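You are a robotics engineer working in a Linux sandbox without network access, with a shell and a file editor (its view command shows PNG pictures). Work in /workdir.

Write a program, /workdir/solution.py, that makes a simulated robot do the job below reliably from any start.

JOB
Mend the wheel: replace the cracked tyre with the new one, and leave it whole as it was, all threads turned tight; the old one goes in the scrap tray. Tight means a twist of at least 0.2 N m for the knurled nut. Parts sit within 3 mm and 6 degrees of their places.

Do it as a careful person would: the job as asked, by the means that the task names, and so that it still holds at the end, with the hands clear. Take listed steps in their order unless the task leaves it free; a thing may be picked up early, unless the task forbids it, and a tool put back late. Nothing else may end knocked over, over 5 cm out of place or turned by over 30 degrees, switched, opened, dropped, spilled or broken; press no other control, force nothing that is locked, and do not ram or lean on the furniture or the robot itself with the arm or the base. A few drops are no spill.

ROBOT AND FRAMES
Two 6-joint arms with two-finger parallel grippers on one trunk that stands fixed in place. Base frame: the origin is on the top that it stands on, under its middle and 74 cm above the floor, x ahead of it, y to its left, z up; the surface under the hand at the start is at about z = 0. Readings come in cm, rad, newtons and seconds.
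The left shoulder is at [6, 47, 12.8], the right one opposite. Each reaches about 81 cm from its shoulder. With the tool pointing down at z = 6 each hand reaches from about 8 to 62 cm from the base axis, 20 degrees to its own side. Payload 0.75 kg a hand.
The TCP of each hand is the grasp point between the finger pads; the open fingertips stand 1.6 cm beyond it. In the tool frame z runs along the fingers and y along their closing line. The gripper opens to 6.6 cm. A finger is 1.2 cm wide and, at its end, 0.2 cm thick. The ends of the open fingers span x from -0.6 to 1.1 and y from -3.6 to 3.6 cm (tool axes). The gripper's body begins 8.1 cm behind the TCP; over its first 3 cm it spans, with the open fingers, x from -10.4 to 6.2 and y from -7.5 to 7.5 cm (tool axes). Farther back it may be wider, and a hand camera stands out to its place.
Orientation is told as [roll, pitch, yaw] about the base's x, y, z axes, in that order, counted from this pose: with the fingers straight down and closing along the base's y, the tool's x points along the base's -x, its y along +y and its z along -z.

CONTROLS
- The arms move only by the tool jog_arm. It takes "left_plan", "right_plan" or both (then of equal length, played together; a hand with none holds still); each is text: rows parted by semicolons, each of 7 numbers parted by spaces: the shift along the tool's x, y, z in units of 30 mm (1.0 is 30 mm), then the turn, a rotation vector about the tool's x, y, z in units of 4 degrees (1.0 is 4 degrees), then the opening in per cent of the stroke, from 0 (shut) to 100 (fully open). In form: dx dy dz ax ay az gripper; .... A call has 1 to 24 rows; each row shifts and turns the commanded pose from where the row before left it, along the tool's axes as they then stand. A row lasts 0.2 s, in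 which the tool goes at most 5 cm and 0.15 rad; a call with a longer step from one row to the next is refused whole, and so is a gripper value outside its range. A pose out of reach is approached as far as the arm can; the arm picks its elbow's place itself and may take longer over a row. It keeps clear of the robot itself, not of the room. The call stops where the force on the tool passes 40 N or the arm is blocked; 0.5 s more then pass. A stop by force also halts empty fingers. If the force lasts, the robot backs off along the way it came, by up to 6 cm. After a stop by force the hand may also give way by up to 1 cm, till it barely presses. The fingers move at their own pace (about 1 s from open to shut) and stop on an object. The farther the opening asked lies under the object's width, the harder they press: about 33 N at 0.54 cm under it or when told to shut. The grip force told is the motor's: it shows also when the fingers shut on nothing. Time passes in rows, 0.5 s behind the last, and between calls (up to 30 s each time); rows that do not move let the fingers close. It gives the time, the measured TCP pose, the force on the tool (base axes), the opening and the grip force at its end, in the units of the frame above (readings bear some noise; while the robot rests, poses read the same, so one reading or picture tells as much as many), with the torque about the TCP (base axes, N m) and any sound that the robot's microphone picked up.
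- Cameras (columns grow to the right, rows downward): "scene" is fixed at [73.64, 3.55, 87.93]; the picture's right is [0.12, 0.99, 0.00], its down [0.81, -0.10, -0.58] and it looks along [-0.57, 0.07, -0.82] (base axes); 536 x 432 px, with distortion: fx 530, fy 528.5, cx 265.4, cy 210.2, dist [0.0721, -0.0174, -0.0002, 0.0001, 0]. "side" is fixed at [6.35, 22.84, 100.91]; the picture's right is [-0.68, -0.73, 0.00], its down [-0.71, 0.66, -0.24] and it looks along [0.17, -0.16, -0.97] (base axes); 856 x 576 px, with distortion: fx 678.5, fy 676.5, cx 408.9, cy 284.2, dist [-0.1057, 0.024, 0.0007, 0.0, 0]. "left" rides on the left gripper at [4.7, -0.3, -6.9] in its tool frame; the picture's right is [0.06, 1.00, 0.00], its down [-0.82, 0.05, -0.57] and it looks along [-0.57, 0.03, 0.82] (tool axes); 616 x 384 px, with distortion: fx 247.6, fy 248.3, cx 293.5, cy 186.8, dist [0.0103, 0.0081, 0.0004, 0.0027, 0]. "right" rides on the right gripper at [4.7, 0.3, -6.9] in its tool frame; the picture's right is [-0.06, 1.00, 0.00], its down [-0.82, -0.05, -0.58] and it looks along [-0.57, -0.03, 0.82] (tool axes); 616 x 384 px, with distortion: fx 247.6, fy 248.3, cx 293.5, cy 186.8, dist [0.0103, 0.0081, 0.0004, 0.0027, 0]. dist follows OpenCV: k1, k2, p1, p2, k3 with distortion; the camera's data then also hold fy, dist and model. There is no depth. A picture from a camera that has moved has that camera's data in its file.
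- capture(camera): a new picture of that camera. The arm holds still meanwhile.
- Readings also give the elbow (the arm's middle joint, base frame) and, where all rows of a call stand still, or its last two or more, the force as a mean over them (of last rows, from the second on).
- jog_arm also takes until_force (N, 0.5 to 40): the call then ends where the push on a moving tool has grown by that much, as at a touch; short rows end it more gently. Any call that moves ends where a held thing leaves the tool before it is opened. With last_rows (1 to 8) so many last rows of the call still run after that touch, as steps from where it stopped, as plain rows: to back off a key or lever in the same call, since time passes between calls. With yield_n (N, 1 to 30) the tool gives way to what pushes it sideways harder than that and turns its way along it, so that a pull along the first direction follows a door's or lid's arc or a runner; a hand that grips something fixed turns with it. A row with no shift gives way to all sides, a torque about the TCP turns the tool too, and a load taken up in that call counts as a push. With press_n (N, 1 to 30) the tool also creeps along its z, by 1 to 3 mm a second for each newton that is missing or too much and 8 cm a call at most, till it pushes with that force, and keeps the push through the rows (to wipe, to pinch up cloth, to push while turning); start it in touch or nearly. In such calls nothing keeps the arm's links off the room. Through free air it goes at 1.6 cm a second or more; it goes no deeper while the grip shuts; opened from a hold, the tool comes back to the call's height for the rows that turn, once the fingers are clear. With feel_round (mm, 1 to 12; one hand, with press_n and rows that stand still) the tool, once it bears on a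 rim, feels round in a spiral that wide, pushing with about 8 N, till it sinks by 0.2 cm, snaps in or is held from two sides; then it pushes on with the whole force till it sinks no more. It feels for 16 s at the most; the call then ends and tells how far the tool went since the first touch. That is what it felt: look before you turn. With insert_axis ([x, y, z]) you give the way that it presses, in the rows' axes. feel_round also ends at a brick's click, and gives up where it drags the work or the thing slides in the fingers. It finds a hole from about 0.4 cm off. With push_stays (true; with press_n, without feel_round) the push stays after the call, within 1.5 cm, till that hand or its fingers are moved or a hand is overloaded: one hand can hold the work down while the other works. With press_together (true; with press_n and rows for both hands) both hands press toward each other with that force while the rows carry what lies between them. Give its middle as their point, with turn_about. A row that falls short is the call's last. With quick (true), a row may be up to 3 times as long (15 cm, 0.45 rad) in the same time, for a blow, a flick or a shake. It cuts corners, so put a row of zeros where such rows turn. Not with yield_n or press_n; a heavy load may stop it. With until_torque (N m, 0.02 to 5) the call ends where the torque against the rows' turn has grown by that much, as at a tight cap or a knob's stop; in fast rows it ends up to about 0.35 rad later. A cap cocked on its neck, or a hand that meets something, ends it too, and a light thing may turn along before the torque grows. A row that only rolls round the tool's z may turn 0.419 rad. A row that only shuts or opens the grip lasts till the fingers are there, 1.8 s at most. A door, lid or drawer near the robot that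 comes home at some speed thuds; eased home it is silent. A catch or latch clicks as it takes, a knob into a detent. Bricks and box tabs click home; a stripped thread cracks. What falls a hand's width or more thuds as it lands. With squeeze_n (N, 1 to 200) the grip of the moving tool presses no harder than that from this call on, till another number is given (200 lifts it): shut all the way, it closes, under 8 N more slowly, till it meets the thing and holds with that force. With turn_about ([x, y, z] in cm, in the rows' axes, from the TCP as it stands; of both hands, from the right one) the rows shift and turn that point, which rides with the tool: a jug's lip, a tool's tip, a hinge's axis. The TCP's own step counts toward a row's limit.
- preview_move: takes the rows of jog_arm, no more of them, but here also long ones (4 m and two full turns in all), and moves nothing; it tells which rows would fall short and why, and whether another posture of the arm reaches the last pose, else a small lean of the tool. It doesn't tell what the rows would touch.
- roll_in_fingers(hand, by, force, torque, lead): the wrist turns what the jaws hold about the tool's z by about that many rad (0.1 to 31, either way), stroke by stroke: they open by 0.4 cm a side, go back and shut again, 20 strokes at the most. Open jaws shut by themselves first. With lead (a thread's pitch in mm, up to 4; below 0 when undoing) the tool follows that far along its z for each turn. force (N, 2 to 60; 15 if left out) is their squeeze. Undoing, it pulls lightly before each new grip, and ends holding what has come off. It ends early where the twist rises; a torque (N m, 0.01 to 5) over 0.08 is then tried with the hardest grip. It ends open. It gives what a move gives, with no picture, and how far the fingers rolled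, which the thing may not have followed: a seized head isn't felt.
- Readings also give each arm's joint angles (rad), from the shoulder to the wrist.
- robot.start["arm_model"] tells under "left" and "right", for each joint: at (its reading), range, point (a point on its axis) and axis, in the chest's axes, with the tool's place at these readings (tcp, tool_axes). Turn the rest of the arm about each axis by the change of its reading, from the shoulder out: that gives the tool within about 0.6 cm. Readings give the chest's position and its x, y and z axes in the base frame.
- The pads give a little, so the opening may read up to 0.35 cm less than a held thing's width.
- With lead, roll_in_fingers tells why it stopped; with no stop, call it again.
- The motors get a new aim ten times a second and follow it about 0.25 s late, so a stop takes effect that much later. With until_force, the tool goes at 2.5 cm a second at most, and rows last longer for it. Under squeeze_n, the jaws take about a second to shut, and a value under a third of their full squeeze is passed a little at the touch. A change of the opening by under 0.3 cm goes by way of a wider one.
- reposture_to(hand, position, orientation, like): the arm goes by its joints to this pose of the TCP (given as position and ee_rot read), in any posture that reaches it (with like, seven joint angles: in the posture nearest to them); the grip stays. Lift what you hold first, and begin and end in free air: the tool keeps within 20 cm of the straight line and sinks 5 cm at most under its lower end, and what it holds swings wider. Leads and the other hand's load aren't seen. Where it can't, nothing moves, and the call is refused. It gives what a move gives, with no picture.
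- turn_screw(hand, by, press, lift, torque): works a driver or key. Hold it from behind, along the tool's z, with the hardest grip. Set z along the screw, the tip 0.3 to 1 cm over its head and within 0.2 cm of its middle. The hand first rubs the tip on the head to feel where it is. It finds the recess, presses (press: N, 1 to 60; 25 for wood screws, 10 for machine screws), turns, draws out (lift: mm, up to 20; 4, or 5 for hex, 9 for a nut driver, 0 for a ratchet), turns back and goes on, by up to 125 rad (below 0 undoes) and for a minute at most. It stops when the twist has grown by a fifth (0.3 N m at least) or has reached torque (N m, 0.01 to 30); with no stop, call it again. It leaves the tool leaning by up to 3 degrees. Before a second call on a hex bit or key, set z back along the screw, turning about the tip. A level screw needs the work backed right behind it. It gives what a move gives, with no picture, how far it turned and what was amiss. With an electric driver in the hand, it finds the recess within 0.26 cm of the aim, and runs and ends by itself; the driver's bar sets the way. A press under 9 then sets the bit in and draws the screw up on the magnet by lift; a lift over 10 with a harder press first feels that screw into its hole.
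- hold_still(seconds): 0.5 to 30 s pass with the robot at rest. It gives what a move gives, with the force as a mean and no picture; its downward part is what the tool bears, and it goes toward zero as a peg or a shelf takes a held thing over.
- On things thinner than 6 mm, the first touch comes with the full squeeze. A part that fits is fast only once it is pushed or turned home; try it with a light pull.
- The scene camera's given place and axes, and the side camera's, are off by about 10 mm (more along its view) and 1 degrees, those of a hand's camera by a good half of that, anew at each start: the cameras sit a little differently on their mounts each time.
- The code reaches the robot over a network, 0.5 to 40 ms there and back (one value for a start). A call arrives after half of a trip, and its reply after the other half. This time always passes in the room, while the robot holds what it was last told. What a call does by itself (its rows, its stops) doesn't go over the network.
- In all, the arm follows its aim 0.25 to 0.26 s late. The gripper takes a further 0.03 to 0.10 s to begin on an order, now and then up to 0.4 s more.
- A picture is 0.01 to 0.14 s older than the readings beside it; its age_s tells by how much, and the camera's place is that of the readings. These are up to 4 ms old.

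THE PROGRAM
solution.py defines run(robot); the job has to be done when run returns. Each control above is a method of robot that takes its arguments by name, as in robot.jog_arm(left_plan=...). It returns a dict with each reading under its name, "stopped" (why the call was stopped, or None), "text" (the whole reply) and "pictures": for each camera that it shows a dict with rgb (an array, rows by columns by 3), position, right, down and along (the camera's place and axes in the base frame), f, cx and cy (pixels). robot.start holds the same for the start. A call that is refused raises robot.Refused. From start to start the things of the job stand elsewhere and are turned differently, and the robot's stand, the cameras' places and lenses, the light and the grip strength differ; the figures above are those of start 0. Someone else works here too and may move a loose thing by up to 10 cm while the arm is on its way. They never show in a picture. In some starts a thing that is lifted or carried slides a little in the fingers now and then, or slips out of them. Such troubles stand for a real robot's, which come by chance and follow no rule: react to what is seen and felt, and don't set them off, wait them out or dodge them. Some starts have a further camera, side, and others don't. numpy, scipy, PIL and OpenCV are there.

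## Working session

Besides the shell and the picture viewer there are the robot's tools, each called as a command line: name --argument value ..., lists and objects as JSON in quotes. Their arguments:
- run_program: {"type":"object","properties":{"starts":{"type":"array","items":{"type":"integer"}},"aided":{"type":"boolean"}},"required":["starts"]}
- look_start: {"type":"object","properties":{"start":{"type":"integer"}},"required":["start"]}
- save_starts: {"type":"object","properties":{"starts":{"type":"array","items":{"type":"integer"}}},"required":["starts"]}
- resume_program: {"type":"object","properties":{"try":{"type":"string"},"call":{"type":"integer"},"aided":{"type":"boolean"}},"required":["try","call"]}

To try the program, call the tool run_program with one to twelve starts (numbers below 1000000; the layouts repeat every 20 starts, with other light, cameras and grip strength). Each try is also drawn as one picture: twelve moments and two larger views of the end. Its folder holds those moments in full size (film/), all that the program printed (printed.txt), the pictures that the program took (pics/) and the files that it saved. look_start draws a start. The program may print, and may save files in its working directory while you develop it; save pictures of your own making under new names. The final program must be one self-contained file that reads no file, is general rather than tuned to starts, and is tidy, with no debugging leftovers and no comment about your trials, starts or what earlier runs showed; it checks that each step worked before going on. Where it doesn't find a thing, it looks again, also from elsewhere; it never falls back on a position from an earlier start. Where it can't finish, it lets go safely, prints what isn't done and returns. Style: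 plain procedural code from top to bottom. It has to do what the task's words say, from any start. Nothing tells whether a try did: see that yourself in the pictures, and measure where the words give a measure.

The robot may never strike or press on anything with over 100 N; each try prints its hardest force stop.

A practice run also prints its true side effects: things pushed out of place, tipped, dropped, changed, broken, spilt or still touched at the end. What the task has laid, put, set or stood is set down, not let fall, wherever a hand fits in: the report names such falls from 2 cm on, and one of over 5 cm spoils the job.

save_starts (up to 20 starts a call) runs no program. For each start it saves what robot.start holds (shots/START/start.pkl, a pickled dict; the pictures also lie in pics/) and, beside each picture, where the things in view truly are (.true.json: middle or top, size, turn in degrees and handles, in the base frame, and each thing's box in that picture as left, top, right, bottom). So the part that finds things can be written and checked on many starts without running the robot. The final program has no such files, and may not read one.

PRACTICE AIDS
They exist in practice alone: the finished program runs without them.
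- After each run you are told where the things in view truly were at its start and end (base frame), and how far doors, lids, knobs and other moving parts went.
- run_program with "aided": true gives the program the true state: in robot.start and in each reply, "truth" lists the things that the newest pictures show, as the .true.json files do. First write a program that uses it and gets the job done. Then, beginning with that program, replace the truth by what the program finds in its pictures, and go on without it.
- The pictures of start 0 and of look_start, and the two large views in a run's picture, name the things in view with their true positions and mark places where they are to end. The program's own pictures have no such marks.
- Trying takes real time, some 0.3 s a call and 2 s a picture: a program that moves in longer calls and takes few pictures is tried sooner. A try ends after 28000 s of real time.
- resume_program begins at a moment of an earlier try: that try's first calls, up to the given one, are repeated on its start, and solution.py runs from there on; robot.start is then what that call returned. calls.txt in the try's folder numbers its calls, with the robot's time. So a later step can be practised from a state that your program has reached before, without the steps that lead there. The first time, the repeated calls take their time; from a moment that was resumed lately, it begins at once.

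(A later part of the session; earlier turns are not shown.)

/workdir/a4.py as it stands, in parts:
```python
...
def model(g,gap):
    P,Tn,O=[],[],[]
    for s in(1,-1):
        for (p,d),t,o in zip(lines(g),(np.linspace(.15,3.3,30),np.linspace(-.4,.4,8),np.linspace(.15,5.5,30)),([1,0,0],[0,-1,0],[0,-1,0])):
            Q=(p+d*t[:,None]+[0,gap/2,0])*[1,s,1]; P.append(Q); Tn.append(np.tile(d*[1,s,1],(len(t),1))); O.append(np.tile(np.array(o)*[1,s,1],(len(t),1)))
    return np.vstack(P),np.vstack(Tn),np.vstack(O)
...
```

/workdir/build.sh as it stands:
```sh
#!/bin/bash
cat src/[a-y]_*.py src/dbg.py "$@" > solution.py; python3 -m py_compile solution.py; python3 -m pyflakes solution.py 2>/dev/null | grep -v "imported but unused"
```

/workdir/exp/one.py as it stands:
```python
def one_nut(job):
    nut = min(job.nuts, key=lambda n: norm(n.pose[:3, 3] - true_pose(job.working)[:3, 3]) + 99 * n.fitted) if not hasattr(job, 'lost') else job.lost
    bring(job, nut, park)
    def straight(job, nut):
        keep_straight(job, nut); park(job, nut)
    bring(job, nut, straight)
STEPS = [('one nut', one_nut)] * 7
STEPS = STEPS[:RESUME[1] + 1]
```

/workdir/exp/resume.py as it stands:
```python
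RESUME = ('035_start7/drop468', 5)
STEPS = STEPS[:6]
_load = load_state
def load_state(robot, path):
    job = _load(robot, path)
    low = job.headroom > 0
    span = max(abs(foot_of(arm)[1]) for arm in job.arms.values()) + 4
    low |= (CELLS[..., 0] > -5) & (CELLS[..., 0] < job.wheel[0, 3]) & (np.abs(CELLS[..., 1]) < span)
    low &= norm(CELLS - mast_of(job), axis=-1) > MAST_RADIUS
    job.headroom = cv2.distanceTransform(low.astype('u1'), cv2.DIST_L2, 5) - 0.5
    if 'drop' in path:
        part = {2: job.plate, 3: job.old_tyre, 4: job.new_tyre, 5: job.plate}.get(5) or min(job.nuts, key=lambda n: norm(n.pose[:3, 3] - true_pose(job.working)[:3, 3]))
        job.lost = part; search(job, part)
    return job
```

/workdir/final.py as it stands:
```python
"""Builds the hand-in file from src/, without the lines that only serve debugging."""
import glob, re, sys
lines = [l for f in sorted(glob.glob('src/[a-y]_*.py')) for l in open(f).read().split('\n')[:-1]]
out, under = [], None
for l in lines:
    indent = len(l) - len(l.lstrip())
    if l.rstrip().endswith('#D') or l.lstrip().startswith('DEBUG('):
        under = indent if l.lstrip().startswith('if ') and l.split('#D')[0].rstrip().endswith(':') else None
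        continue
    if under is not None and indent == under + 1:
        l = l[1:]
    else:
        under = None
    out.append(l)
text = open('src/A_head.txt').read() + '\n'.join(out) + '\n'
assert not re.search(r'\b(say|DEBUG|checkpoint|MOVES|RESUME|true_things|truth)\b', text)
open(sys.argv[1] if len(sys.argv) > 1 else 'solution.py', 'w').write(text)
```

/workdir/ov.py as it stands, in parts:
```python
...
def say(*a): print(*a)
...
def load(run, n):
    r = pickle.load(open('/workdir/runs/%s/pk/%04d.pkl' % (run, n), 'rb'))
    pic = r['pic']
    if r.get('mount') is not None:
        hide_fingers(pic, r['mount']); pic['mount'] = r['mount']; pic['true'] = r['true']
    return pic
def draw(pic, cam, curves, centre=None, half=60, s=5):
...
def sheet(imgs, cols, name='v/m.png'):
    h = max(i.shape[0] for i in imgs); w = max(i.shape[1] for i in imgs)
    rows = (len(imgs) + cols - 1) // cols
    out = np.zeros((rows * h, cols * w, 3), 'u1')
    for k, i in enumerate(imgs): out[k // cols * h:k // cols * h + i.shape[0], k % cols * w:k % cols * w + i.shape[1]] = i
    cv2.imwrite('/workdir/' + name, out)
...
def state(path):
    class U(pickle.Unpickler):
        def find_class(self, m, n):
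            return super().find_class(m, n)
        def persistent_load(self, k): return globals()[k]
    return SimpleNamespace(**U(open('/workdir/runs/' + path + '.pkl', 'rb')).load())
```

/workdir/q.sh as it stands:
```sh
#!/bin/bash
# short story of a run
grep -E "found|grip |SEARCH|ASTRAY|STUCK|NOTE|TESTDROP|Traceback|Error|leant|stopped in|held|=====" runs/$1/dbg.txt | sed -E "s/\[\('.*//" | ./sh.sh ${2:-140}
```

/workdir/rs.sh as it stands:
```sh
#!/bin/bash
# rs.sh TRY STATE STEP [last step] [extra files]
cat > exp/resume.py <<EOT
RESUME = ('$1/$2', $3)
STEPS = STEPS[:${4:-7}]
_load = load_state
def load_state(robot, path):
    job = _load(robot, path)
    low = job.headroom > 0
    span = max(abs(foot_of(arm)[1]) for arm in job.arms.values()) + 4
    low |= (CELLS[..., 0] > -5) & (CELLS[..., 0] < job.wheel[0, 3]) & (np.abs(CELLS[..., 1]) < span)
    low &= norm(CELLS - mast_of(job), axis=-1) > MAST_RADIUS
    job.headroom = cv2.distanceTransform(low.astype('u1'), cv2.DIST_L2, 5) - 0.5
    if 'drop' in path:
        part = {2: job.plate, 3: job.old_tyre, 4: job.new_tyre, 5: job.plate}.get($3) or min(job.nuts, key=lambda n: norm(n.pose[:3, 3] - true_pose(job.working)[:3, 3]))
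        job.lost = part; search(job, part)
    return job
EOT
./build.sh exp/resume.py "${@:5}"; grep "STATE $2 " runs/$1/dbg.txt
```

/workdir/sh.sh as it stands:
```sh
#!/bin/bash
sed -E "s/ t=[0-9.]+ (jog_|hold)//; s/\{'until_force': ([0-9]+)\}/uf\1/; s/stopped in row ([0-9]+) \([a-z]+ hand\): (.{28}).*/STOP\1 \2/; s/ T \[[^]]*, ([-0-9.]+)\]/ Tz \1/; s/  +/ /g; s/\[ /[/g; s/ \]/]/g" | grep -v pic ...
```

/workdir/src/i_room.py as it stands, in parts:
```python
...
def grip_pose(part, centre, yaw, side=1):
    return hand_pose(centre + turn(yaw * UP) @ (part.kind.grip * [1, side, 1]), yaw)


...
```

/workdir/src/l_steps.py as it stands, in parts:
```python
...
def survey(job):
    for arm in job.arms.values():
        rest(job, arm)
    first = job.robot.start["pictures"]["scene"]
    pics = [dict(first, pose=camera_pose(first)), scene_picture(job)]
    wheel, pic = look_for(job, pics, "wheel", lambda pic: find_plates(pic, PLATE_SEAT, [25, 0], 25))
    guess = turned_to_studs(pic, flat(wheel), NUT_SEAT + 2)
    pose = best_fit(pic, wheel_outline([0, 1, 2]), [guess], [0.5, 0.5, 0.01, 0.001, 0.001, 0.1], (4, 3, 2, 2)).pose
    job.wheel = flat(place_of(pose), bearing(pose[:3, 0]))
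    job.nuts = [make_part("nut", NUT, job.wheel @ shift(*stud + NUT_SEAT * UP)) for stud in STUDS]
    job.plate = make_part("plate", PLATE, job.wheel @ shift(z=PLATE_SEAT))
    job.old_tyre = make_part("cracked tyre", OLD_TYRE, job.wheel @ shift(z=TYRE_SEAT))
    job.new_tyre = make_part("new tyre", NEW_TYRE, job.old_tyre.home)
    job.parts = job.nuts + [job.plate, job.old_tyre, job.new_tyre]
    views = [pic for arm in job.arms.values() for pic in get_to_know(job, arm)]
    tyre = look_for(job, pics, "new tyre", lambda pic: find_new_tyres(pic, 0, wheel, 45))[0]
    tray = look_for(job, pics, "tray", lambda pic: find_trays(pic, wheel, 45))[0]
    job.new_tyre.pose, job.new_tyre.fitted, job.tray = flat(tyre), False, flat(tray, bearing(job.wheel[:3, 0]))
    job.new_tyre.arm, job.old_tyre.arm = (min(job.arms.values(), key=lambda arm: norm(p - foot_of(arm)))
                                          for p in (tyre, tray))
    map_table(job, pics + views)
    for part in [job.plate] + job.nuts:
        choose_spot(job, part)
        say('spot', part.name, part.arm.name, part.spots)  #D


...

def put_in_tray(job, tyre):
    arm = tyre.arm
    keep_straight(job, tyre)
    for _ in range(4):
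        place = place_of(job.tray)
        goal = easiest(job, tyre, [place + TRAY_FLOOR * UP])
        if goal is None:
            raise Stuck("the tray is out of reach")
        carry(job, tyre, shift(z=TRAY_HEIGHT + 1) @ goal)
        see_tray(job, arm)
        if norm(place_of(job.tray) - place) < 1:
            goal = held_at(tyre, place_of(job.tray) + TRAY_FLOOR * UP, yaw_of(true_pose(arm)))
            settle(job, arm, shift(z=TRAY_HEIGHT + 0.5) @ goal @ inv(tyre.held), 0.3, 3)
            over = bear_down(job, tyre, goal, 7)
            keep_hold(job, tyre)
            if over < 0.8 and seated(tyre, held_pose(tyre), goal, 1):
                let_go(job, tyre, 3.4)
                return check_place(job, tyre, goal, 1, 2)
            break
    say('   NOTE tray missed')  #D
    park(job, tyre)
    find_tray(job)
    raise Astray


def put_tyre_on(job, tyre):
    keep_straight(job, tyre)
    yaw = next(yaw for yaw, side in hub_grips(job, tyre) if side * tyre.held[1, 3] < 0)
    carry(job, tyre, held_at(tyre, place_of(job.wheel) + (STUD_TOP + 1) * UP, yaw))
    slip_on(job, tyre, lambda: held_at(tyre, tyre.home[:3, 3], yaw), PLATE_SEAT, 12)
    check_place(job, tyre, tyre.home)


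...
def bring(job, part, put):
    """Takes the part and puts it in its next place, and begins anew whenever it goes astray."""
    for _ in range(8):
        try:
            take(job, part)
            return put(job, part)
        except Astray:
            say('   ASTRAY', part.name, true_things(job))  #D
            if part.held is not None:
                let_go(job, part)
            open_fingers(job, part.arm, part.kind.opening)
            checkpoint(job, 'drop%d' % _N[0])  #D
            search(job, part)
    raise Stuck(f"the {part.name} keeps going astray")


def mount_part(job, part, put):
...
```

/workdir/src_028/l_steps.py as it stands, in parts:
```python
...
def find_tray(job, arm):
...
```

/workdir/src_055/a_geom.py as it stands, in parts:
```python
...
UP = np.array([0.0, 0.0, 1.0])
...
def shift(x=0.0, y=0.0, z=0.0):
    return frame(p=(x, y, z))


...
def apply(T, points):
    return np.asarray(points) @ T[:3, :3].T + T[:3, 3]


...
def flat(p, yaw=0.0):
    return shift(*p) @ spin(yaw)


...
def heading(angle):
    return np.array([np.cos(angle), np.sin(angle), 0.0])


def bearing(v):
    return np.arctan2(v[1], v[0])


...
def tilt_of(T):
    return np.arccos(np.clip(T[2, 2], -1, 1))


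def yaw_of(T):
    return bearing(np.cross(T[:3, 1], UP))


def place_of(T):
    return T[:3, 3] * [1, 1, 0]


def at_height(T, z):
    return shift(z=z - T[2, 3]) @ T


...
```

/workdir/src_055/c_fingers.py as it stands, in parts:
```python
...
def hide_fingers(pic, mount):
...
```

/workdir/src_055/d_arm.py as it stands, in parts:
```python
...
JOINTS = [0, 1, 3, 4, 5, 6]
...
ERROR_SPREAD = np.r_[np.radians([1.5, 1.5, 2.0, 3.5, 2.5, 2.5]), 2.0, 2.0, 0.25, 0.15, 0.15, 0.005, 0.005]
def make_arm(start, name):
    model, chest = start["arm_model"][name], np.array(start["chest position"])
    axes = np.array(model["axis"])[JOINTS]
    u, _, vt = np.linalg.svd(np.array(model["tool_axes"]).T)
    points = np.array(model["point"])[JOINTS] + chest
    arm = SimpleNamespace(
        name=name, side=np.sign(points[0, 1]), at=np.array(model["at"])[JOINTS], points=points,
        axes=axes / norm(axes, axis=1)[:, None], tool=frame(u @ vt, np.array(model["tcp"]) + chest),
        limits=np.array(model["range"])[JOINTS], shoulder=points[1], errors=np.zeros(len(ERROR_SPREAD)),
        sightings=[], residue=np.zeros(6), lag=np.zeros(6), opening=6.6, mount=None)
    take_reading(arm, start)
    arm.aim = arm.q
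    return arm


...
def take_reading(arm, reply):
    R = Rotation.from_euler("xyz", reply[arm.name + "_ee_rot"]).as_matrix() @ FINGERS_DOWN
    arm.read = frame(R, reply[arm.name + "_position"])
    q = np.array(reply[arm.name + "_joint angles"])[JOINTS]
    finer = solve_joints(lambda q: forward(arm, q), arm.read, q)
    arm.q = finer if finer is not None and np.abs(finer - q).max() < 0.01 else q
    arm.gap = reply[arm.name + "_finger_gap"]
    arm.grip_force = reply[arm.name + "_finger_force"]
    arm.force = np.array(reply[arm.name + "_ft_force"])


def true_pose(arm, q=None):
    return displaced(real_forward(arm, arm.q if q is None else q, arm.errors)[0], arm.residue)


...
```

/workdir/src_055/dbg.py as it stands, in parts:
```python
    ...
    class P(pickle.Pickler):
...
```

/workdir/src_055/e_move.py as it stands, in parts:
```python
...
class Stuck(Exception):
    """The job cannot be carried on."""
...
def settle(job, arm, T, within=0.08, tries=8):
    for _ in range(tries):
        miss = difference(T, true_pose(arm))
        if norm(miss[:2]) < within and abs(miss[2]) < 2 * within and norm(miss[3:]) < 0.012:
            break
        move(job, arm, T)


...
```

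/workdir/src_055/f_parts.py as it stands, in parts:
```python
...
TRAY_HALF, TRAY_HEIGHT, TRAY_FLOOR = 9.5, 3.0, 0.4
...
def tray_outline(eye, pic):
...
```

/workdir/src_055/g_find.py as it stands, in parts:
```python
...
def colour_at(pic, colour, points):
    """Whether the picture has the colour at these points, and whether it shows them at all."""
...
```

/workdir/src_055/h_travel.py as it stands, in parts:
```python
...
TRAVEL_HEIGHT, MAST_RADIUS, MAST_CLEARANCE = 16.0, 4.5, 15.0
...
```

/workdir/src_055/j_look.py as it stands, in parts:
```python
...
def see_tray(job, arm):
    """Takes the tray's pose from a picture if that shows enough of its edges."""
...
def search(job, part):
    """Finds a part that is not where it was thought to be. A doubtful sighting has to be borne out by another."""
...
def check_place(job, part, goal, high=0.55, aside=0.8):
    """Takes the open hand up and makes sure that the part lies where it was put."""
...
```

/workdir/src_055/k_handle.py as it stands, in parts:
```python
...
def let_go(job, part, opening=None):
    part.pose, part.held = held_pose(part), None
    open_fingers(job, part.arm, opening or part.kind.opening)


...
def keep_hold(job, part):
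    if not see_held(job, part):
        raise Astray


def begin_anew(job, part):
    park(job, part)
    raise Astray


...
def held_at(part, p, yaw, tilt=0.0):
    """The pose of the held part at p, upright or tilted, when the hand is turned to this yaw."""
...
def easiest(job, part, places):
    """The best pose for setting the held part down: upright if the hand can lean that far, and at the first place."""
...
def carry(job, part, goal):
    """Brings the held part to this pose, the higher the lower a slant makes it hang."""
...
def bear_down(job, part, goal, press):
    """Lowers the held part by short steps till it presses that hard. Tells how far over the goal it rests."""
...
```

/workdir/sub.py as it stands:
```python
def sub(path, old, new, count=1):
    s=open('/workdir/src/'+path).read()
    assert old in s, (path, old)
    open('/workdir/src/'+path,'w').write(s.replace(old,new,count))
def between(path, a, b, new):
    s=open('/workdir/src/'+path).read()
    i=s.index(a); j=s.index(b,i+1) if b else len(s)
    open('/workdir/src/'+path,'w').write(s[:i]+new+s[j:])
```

View /workdir/v/m.png

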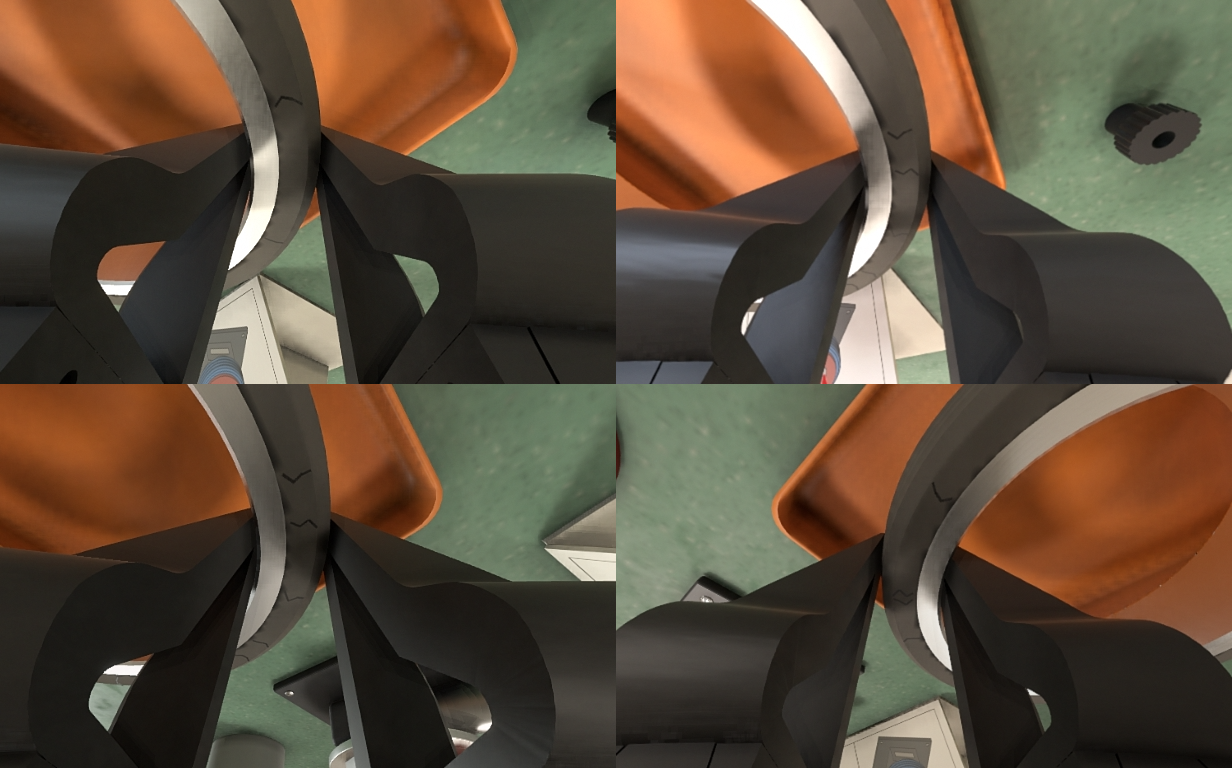

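```bash
cd /workdir && python3 - <<'EOF'
from ov import *
job=state('055_start106/drop479'); P=job.wheel[:3,3]+[0.3,-8.3,2.2]; print(job.wheel)
ims=[]
for f in sorted(glob.glob('runs/055_start106/pk/*.pkl')):
    n=int(f[-8:-4])
    if n<479: continue
    pic=load('055_start106',n)
    if colour_at(pic,'grey',P[None])[1][0]<1: continue
    im=draw(pic,pic['pose'],[(P[None],G)],P,48,3); cv2.putText(im,str(n),(4,20),0,0.7,(255,255,255),2); ims.append(im)
print(len(ims)); sheet(ims[:20],5)
EOF
```

```text
[[ 1.    -0.006  0.    26.514]
 [ 0.006  1.     0.    -4.536]
 [ 0.     0.     1.     0.   ]
 [ 0.     0.     0.     1.   ]]
23
```

View /workdir/v/m.png

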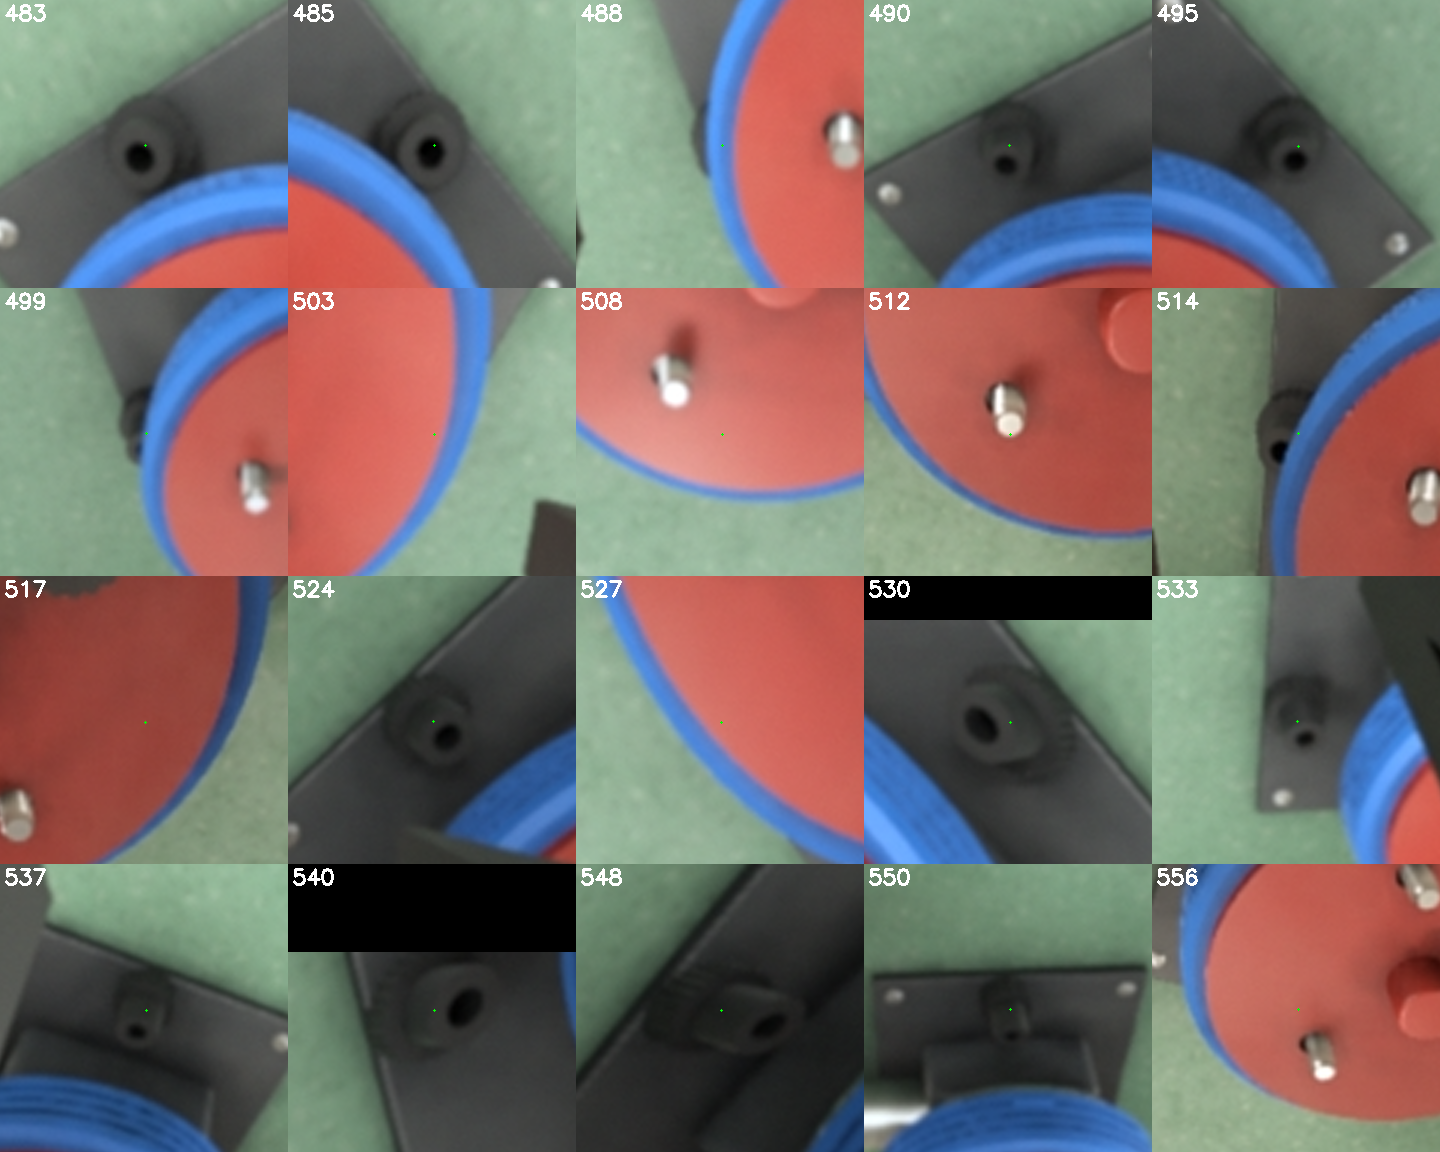

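```bash
cd /workdir && python3 - <<'EOF'
from sub import *
between('l_steps.py','def put_in_tray(','def put_tyre_on(','''def put_in_tray(job, tyre):
    arm = tyre.arm
    for attempt in range(6):
        place = place_of(job.tray)
        goal = easiest(job, tyre, [place + TRAY_FLOOR * UP])
        if goal is None:
            break
        yaw = yaw_of(goal @ inv(tyre.held))
        carry(job, tyre, shift(*(2, -3, 5)[attempt % 3] * heading(yaw)) @ at_height(goal, TRAVEL_HEIGHT + 2))
        see_tray(job, arm)
        if norm(place_of(job.tray) - place) < 1:
            goal = held_at(tyre, place_of(job.tray) + TRAY_FLOOR * UP, yaw, tilt_of(goal))
            carry(job, tyre, shift(z=TRAY_HEIGHT + 1) @ goal)
            settle(job, arm, shift(z=TRAY_HEIGHT + 0.5) @ goal @ inv(tyre.held), 0.3, 3)
            over = bear_down(job, tyre, goal, 7)
            keep_hold(job, tyre)
            if over < 0.8:
                let_go(job, tyre, 3.4)
                return check_place(job, tyre, flat(place_of(goal) + TRAY_FLOOR * UP), 1, 2)
            say('   NOTE tray missed')  #D
    begin_anew(job, tyre)


''')
sub('l_steps.py','''            search(job, part)
    raise Stuck(f"the {part.name} keeps going astray")''','''            search(job, part)
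            if part is job.old_tyre:
                find_tray(job)
    raise Stuck(f"the {part.name} keeps going astray")''')
sub('l_steps.py','''    job.new_tyre.pose, job.new_tyre.fitted, job.tray = flat(tyre), False, flat(tray, bearing(job.wheel[:3, 0]))
''','''    job.new_tyre.pose, job.new_tyre.fitted, job.new_tyre.spots = flat(tyre), False, [tyre]
    job.tray = flat(tray, bearing(job.wheel[:3, 0]))
''')
EOF
cat > t26.py <<'EOF'
from ov import *
# how much of the tray's outline a held-tyre view would show, for several offsets
import ov
for d in sorted(glob.glob('runs/055_*')):
    if not os.path.exists(d+'/step4.pkl'): continue
    job=state(d[5:]+'/step4'); tyre=job.old_tyre; arm=tyre.arm
    n=max(int(f[-8:-4]) for f in glob.glob(d+'/pk/*') if int(f[-8:-4])<=job.calls); pic=load(d[5:],n); pic['gap']=1.9; pic.pop('hidden'); hide_fingers(pic,arm.mount)
    out=[]
    for side in (1,-1):
        tyre.held=inv(grip_pose(tyre,np.zeros(3),0,side))
        goal=easiest(job,tyre,[place_of(job.tray)+TRAY_FLOOR*UP]); yaw=yaw_of(goal@inv(tyre.held))
        for off in (0,2,-3,5):
            T=shift(*off*heading(yaw))@at_height(goal,18)@inv(tyre.held); pic['pose']=T@arm.mount
            E=tray_outline(apply(inv(job.tray),pic['pose'][:3,3]),pic)
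            c=[colour_at(pic,'red',apply(job.tray,e.points))[1].sum() for e in E]; out.append('%d/%d'%(c[0]+c[2],c[1]+c[3]))
    print(d[-3:],out)
EOF
python3 t26.py
```

```text
100 ['39/46', '31/44', '48/46', '40/39', '46/46', '42/40', '47/54', '40/42']
101 ['40/42', '33/42', '48/41', '38/40', '43/45', '43/39', '44/52', '40/38']
102 ['35/32', '35/27', '34/41', '32/32', '45/31', '37/31', '51/33', '30/37']
103 ['35/43', '28/42', '46/44', '40/37', '45/41', '39/39', '54/44', '38/40']
104 ['38/46', '30/44', '50/48', '40/38', '46/43', '43/38', '49/53', '40/40']
105 ['44/40', '42/33', '43/49', '40/39', '44/45', '42/38', '45/52', '40/38']
106 ['36/49', '35/49', '47/49', '40/40', '46/53', '43/45', '50/60', '40/40']
109 ['33/36', '25/36', '42/34', '34/36', '35/48', '32/39', '35/54', '36/32']
110 ['38/37', '31/35', '48/40', '34/35', '38/40', '36/34', '41/49', '40/35']
111 ['42/29', '42/25', '41/40', '37/40', '37/51', '35/44', '41/55', '38/35']
```

```bash
cd /workdir && python3 - <<'EOF'
from sub import *
between('l_steps.py','def put_in_tray(','def put_tyre_on(','''def put_in_tray(job, tyre):
    arm = tyre.arm
    for _ in range(4):
        place = place_of(job.tray)
        goal = easiest(job, tyre, [place + TRAY_FLOOR * UP])
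        if goal is None:
            begin_anew(job, tyre)
        carry(job, tyre, shift(z=TRAVEL_HEIGHT - 2) @ goal)
        see_tray(job, arm)
        if norm(place_of(job.tray) - place) < 1:
            break
    floor = flat(place_of(job.tray) + TRAY_FLOOR * UP)
    goal = held_at(tyre, floor[:3, 3], yaw_of(true_pose(arm)), tilt_of(goal))
    carry(job, tyre, shift(z=TRAY_HEIGHT + 1) @ goal)
    settle(job, arm, shift(z=TRAY_HEIGHT + 0.5) @ goal @ inv(tyre.held), 0.3, 3)
    bear_down(job, tyre, goal, 7)
    let_go(job, tyre, 3.4)
    check_place(job, tyre, floor, 1, 2)


''')
EOF
sed -i 's/for off in (0,2,-3,5)/for off in (0,)/; s/at_height(goal,18)/at_height(goal,14.4)/' t26.py; python3 t26.py; ./rs.sh 055_start107 drop230 3 4
```

```text
100 ['38/39', '37/46']
101 ['37/34', '36/42']
102 ['28/29', '41/26']
103 ['35/37', '44/36']
104 ['38/40', '40/43']
105 ['36/40', '37/42']
106 ['35/41', '41/48']
109 ['32/29', '28/42']
110 ['30/33', '34/40']
111 ['35/30', '34/48']
STATE drop230 after call 230
```

resume_program --try "055_start107" --call 230 --aided true

```text
start 107: the program ran to its end; ended at 497 s after 55 calls; force stops 0; side effects: none; picture: runs/056_start107/film.png
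truly, at the start (base frame, cm): new tyre middle [23.5, -26.5, 1.5], turned 144.0 degrees; clamp plate middle [26.5, 5.5, 9.9], turned -90.0 degrees; knurled nut middle [30.5, 5.5, 10.7], turned -90.0 degrees; knurled nut middle [24.5, 9.0, 10.7], turned -90.0 degrees; knurled nut middle [24.5, 2.0, 10.7], turned -90.0 degrees; cracked tyre middle [26.5, 5.5, 7.3], turned -90.0 degrees; scrap top [29.0, 33.5, 0.4], turned -90.0 degrees; scrap tray middle [29.0, 33.5, 1.5], turned -90.0 degrees; leaflet middle [53.3, 6.0, 13.3], turned -86.0 degrees
truly, at the end (base frame, cm): new tyre middle [23.5, -26.5, 1.5], turned 144.0 degrees; clamp plate middle [9.8, 18.3, 1.1], turned -120.0 degrees; knurled nut middle [36.5, 50.7, 1.4], turned 129.0 degrees; knurled nut middle [44.7, 49.5, 1.4], turned 154.0 degrees; knurled nut middle [17.6, -13.1, 1.4], turned 120.0 degrees; cracked tyre middle [29.1, 35.6, 1.9], turned -179.0 degrees; scrap top [29.2, 35.7, 0.4], turned -88.0 degrees; scrap tray middle [29.2, 35.7, 1.5], turned -88.0 degrees; leaflet middle [53.3, 6.0, 13.3], turned -86.0 degrees; induction plate middle [21.5, -80.0, 14.3], turned -90.0 degrees
The wheel is mended.
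```

```bash
cd /workdir && ./q.sh 056_start107; grep "  tray" runs/056_start107/dbg.txt; ./rs.sh 055_start108 drop121 1 7 exp/one.py
```

```text
 SEARCH cracked tyre 
 found cracked tyre 157 1.00 [29.06 16.58 3.34] tilt 26.3
===== scrap the cracked tyre
 grip left [32.5 12.14 7.36] yaw -145 lean 26 20.5
 SEARCH cracked tyre 
 found cracked tyre 160 1.00 [29.06 16.58 3.35] tilt 26.3
 grip left [22.91 19.3 4.92] yaw 77 lean 26 20.3
 found cracked tyre 90 1.00 [29.02 16.65 3.28] tilt 26.4
 grip left [22.88 19.4 4.84] yaw 76 lean 26 20.1
 held cracked tyre 33 1.00 [0.05 0.11 -0.01 0.25 0.27 -0.] tilt 0.5
 held cracked tyre 33 1.00 [0.01 -0. 0. -0.01 0.14 0.] tilt 0.6
 held cracked tyre 33 1.00 [0.01 0. -0.01 -0.09 -0.01 0.] tilt 0.6
   tray 120 1.00 [28.19 35.89  0.01  0.01 -0.04  2.43] [0.01 0.01]
   tray 43 1.00 [28.53 35.86  0.06 -0.03 -0.07  2.55] [0.01 0.02]
STATE drop121 after call 121
```

resume_program --try "055_start108" --call 121 --aided true

```text
start 108: the program ran to its end; ended at 380 s after 107 calls; force stops 0; side effects: none; picture: runs/057_start108/film.png
truly, at the start (base frame, cm): new tyre middle [25.5, -26.5, 1.5], turned -33.0 degrees; clamp plate middle [26.5, -4.5, 9.9], turned -90.0 degrees; knurled nut middle [30.5, -4.5, 10.7], turned -90.0 degrees; knurled nut middle [24.5, -1.0, 10.7], turned -90.0 degrees; knurled nut middle [24.5, -8.0, 10.7], turned -90.0 degrees; cracked tyre middle [26.5, -4.5, 7.3], turned -90.0 degrees; scrap top [29.0, 23.5, 0.4], turned -90.0 degrees; scrap tray middle [29.0, 23.5, 1.5], turned -90.0 degrees; leaflet middle [55.6, 5.0, 13.3], turned -90.0 degrees
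truly, at the end (base frame, cm): new tyre middle [25.5, -26.5, 1.5], turned -33.0 degrees; clamp plate middle [26.5, -4.5, 9.9], turned -90.0 degrees; knurled nut middle [11.7, -17.4, 1.4], turned 142.0 degrees; knurled nut middle [34.8, -32.7, 1.4], turned -166.0 degrees; knurled nut middle [24.5, -8.0, 10.7], turned -90.0 degrees; cracked tyre middle [26.5, -4.5, 7.3], turned -90.0 degrees; scrap top [29.0, 23.5, 0.4], turned -90.0 degrees; scrap tray middle [29.0, 23.5, 1.5], turned -90.0 degrees; leaflet middle [55.6, 5.0, 13.3], turned -90.0 degrees
The wheel is mended.
```

```bash
cd /workdir && ./q.sh 057_start108
```

```text
 SEARCH nut 
 found nut 110 1.00 [39.94 -13.04 2.62] tilt 179.7
===== one nut
 grip right [39.92 -13.46 1.99] yaw 89 lean 45 -50.5
 found nut 92 1.00 [39.94 -12.75 2.58] tilt 179.6
 grip right [39.96 -13.16 1.95] yaw 94 lean 45 -50.8
 held nut 49 0.65 [-0.01 0.04 0.01 1.26 -0.21 -0.87] tilt 135.6
 held nut 60 0.80 [-0.02 0. 0.04 0.15 -0.14 -0.1] tilt 135.8
 SEARCH nut 
 found nut 80 0.79 [34.89 -29.84 0.78] tilt 72.3
 found nut 118 0.98 [35.11 -29.89 0.77] tilt 72.6
 grip right [37.23 -31.17 2.26] yaw 149 lean 45 3.8
 found nut 116 0.99 [35.11 -29.74 0.76] tilt 74.1
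 grip right [37.25 -31.03 2.19] yaw 149 lean 45 2.9
 held nut 18 0.34 [-0.03 0.02 -0.06 0.05 0.3 0.02] tilt 29.2
 held nut 23 0.37 [-0.53 0.03 -0.69 -1.97 -19.85 -1.1] tilt 49.4
 NOTE askew nut 29.467848790166983
 held nut 43 0.81 [-0.13 0.06 -0.06 -1.02 -1.73 -0.4] tilt 31.2
 ASTRAY nut 
 SEARCH nut 
 found nut 89 0.99 [36.16 -30.06 -0.26] tilt 0.1
 grip right [36.17 -30.06 2.34] yaw -31 lean 0 23.0
 found nut 82 0.93 [36.09 -29.99 -0.18] tilt 0.2
 grip right [36.09 -30. 2.42] yaw -31 lean 0 23.0
 grip right [36.09 -30. 2.42] yaw 134 lean 0 22.1
 found nut 69 0.99 [33.1 -39.35 -0.04] tilt 0.6
 grip right [33.08 -39.36 2.56] yaw 15 lean 1 23.0
 grip right [33.08 -39.36 2.56] yaw 15 lean 1 23.0
 found nut 89 1.00 [32.88 -39.47 -0.22] tilt 0.6
 grip right [32.86 -39.48 2.38] yaw 15 lean 1 22.8
 held nut 63 0.94 [0.04 0.02 0.03 0.1 0.02 -0.] tilt 0.3
 held nut 69 1.00 [0.06 -0.02 0.3 0.47 2.83 -0.01] tilt 3.0
```

```bash
cd /workdir; python3 final.py && python3 -m py_compile solution.py && awk 'length>120{print FILENAME": "FNR": "length}' solution.py; wc -l solution.py; python3 - <<'EOF'
import ast,re,builtins
s=open('/workdir/solution.py').read(); t=ast.parse(s)
top=set()
for n in t.body:
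    if isinstance(n,(ast.FunctionDef,ast.ClassDef)): top.add(n.name)
    elif isinstance(n,ast.Assign):
        for x in ast.walk(n):
            if isinstance(x,ast.Name) and isinstance(x.ctx,ast.Store) and x.id.isupper(): top.add(x.id)
    elif isinstance(n,(ast.Import,ast.ImportFrom)):
        for a in n.names: top.add(a.asname or a.name)
loads=[x.id for x in ast.walk(t) if isinstance(x,ast.Name) and isinstance(x.ctx,ast.Load)]
print('unused top:',[n for n in top if n not in loads])
for f in [n for n in t.body if isinstance(n,ast.FunctionDef)]:
    st={x.id for x in ast.walk(f) if isinstance(x,ast.Name) and isinstance(x.ctx,ast.Store)}|{a.arg for a in ast.walk(f) if isinstance(a,ast.arg)}|{x.name for x in ast.walk(f) if isinstance(x,(ast.FunctionDef,ast.ExceptHandler)) and x is not f and x.name}
    ld={x.id for x in ast.walk(f) if isinstance(x,ast.Name) and isinstance(x.ctx,ast.Load)}
    if st-ld-{'_'}: print('unused in',f.name,st-ld-{'_'})
    if ld-st-top-set(dir(builtins)): print('UNDEFINED in',f.name,ld-st-top-set(dir(builtins)))
for a in sorted(set(re.findall(r'\b(?:arm|job|part|fit)\.(\w+)',s))):
    if len(re.findall(r'\b'+a+r'\b',s))<2 or len(re.findall(r'\.'+a+r'\b',s))<2: print('attr once:',a)
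EOF
grep -n "open(\|pickle\|#D\|TODO" solution.py
```

```text
1750 solution.py
unused top: ['run']
unused in finger_outline {'eye'}
unused in nut_outline {'pic'}
unused in stud_outline {'pic'}
unused in plate_outline {'pic'}
unused in new_tyre_outline {'pic'}
unused in old_tyre_outline {'eye', 'pic'}
unused in tray_outline {'pic'}
unused in wheel_outline {'pic'}
attr once: at
attr once: grip_force
attr once: info
attr once: tool
```

```bash
cd /workdir && grep -n "limits" src/*.py; python3 - <<'EOF'
from sub import *
sub('d_arm.py','''    arm.grip_force = reply[arm.name + "_finger_force"]
''','''    arm.grip_force = reply[arm.name + "_finger_force"]  #D
''')
sub('d_arm.py','''        limits=np.array(model["range"])[JOINTS], shoulder=points[1], errors=np.zeros(len(ERROR_SPREAD)),
        sightings=[], residue=np.zeros(6), lag=np.zeros(6), opening=6.6, mount=None)''','''        shoulder=points[1], errors=np.zeros(len(ERROR_SPREAD)), sightings=[], residue=np.zeros(6),
        lag=np.zeros(6), opening=6.6, mount=None)''')
EOF
python3 final.py && python3 -m py_compile solution.py && python3 - <<'EOF'
import re
s=open('/workdir/solution.py').read()
for m in re.finditer(r'SimpleNamespace\((.*?)\)\n',s,re.S):
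    for k in re.findall(r'(\w+)=',m[1]):
        if not re.search(r'\.'+k+r'\b',s): print('never read:',k)
EOF
cp solution.py final_058.py; rm -rf src_058; cp -r src src_058
```

```text
src/d_arm.py:19:        limits=np.array(model["range"])[JOINTS], shoulder=points[1], errors=np.zeros(len(ERROR_SPREAD)),
never read: axis
```

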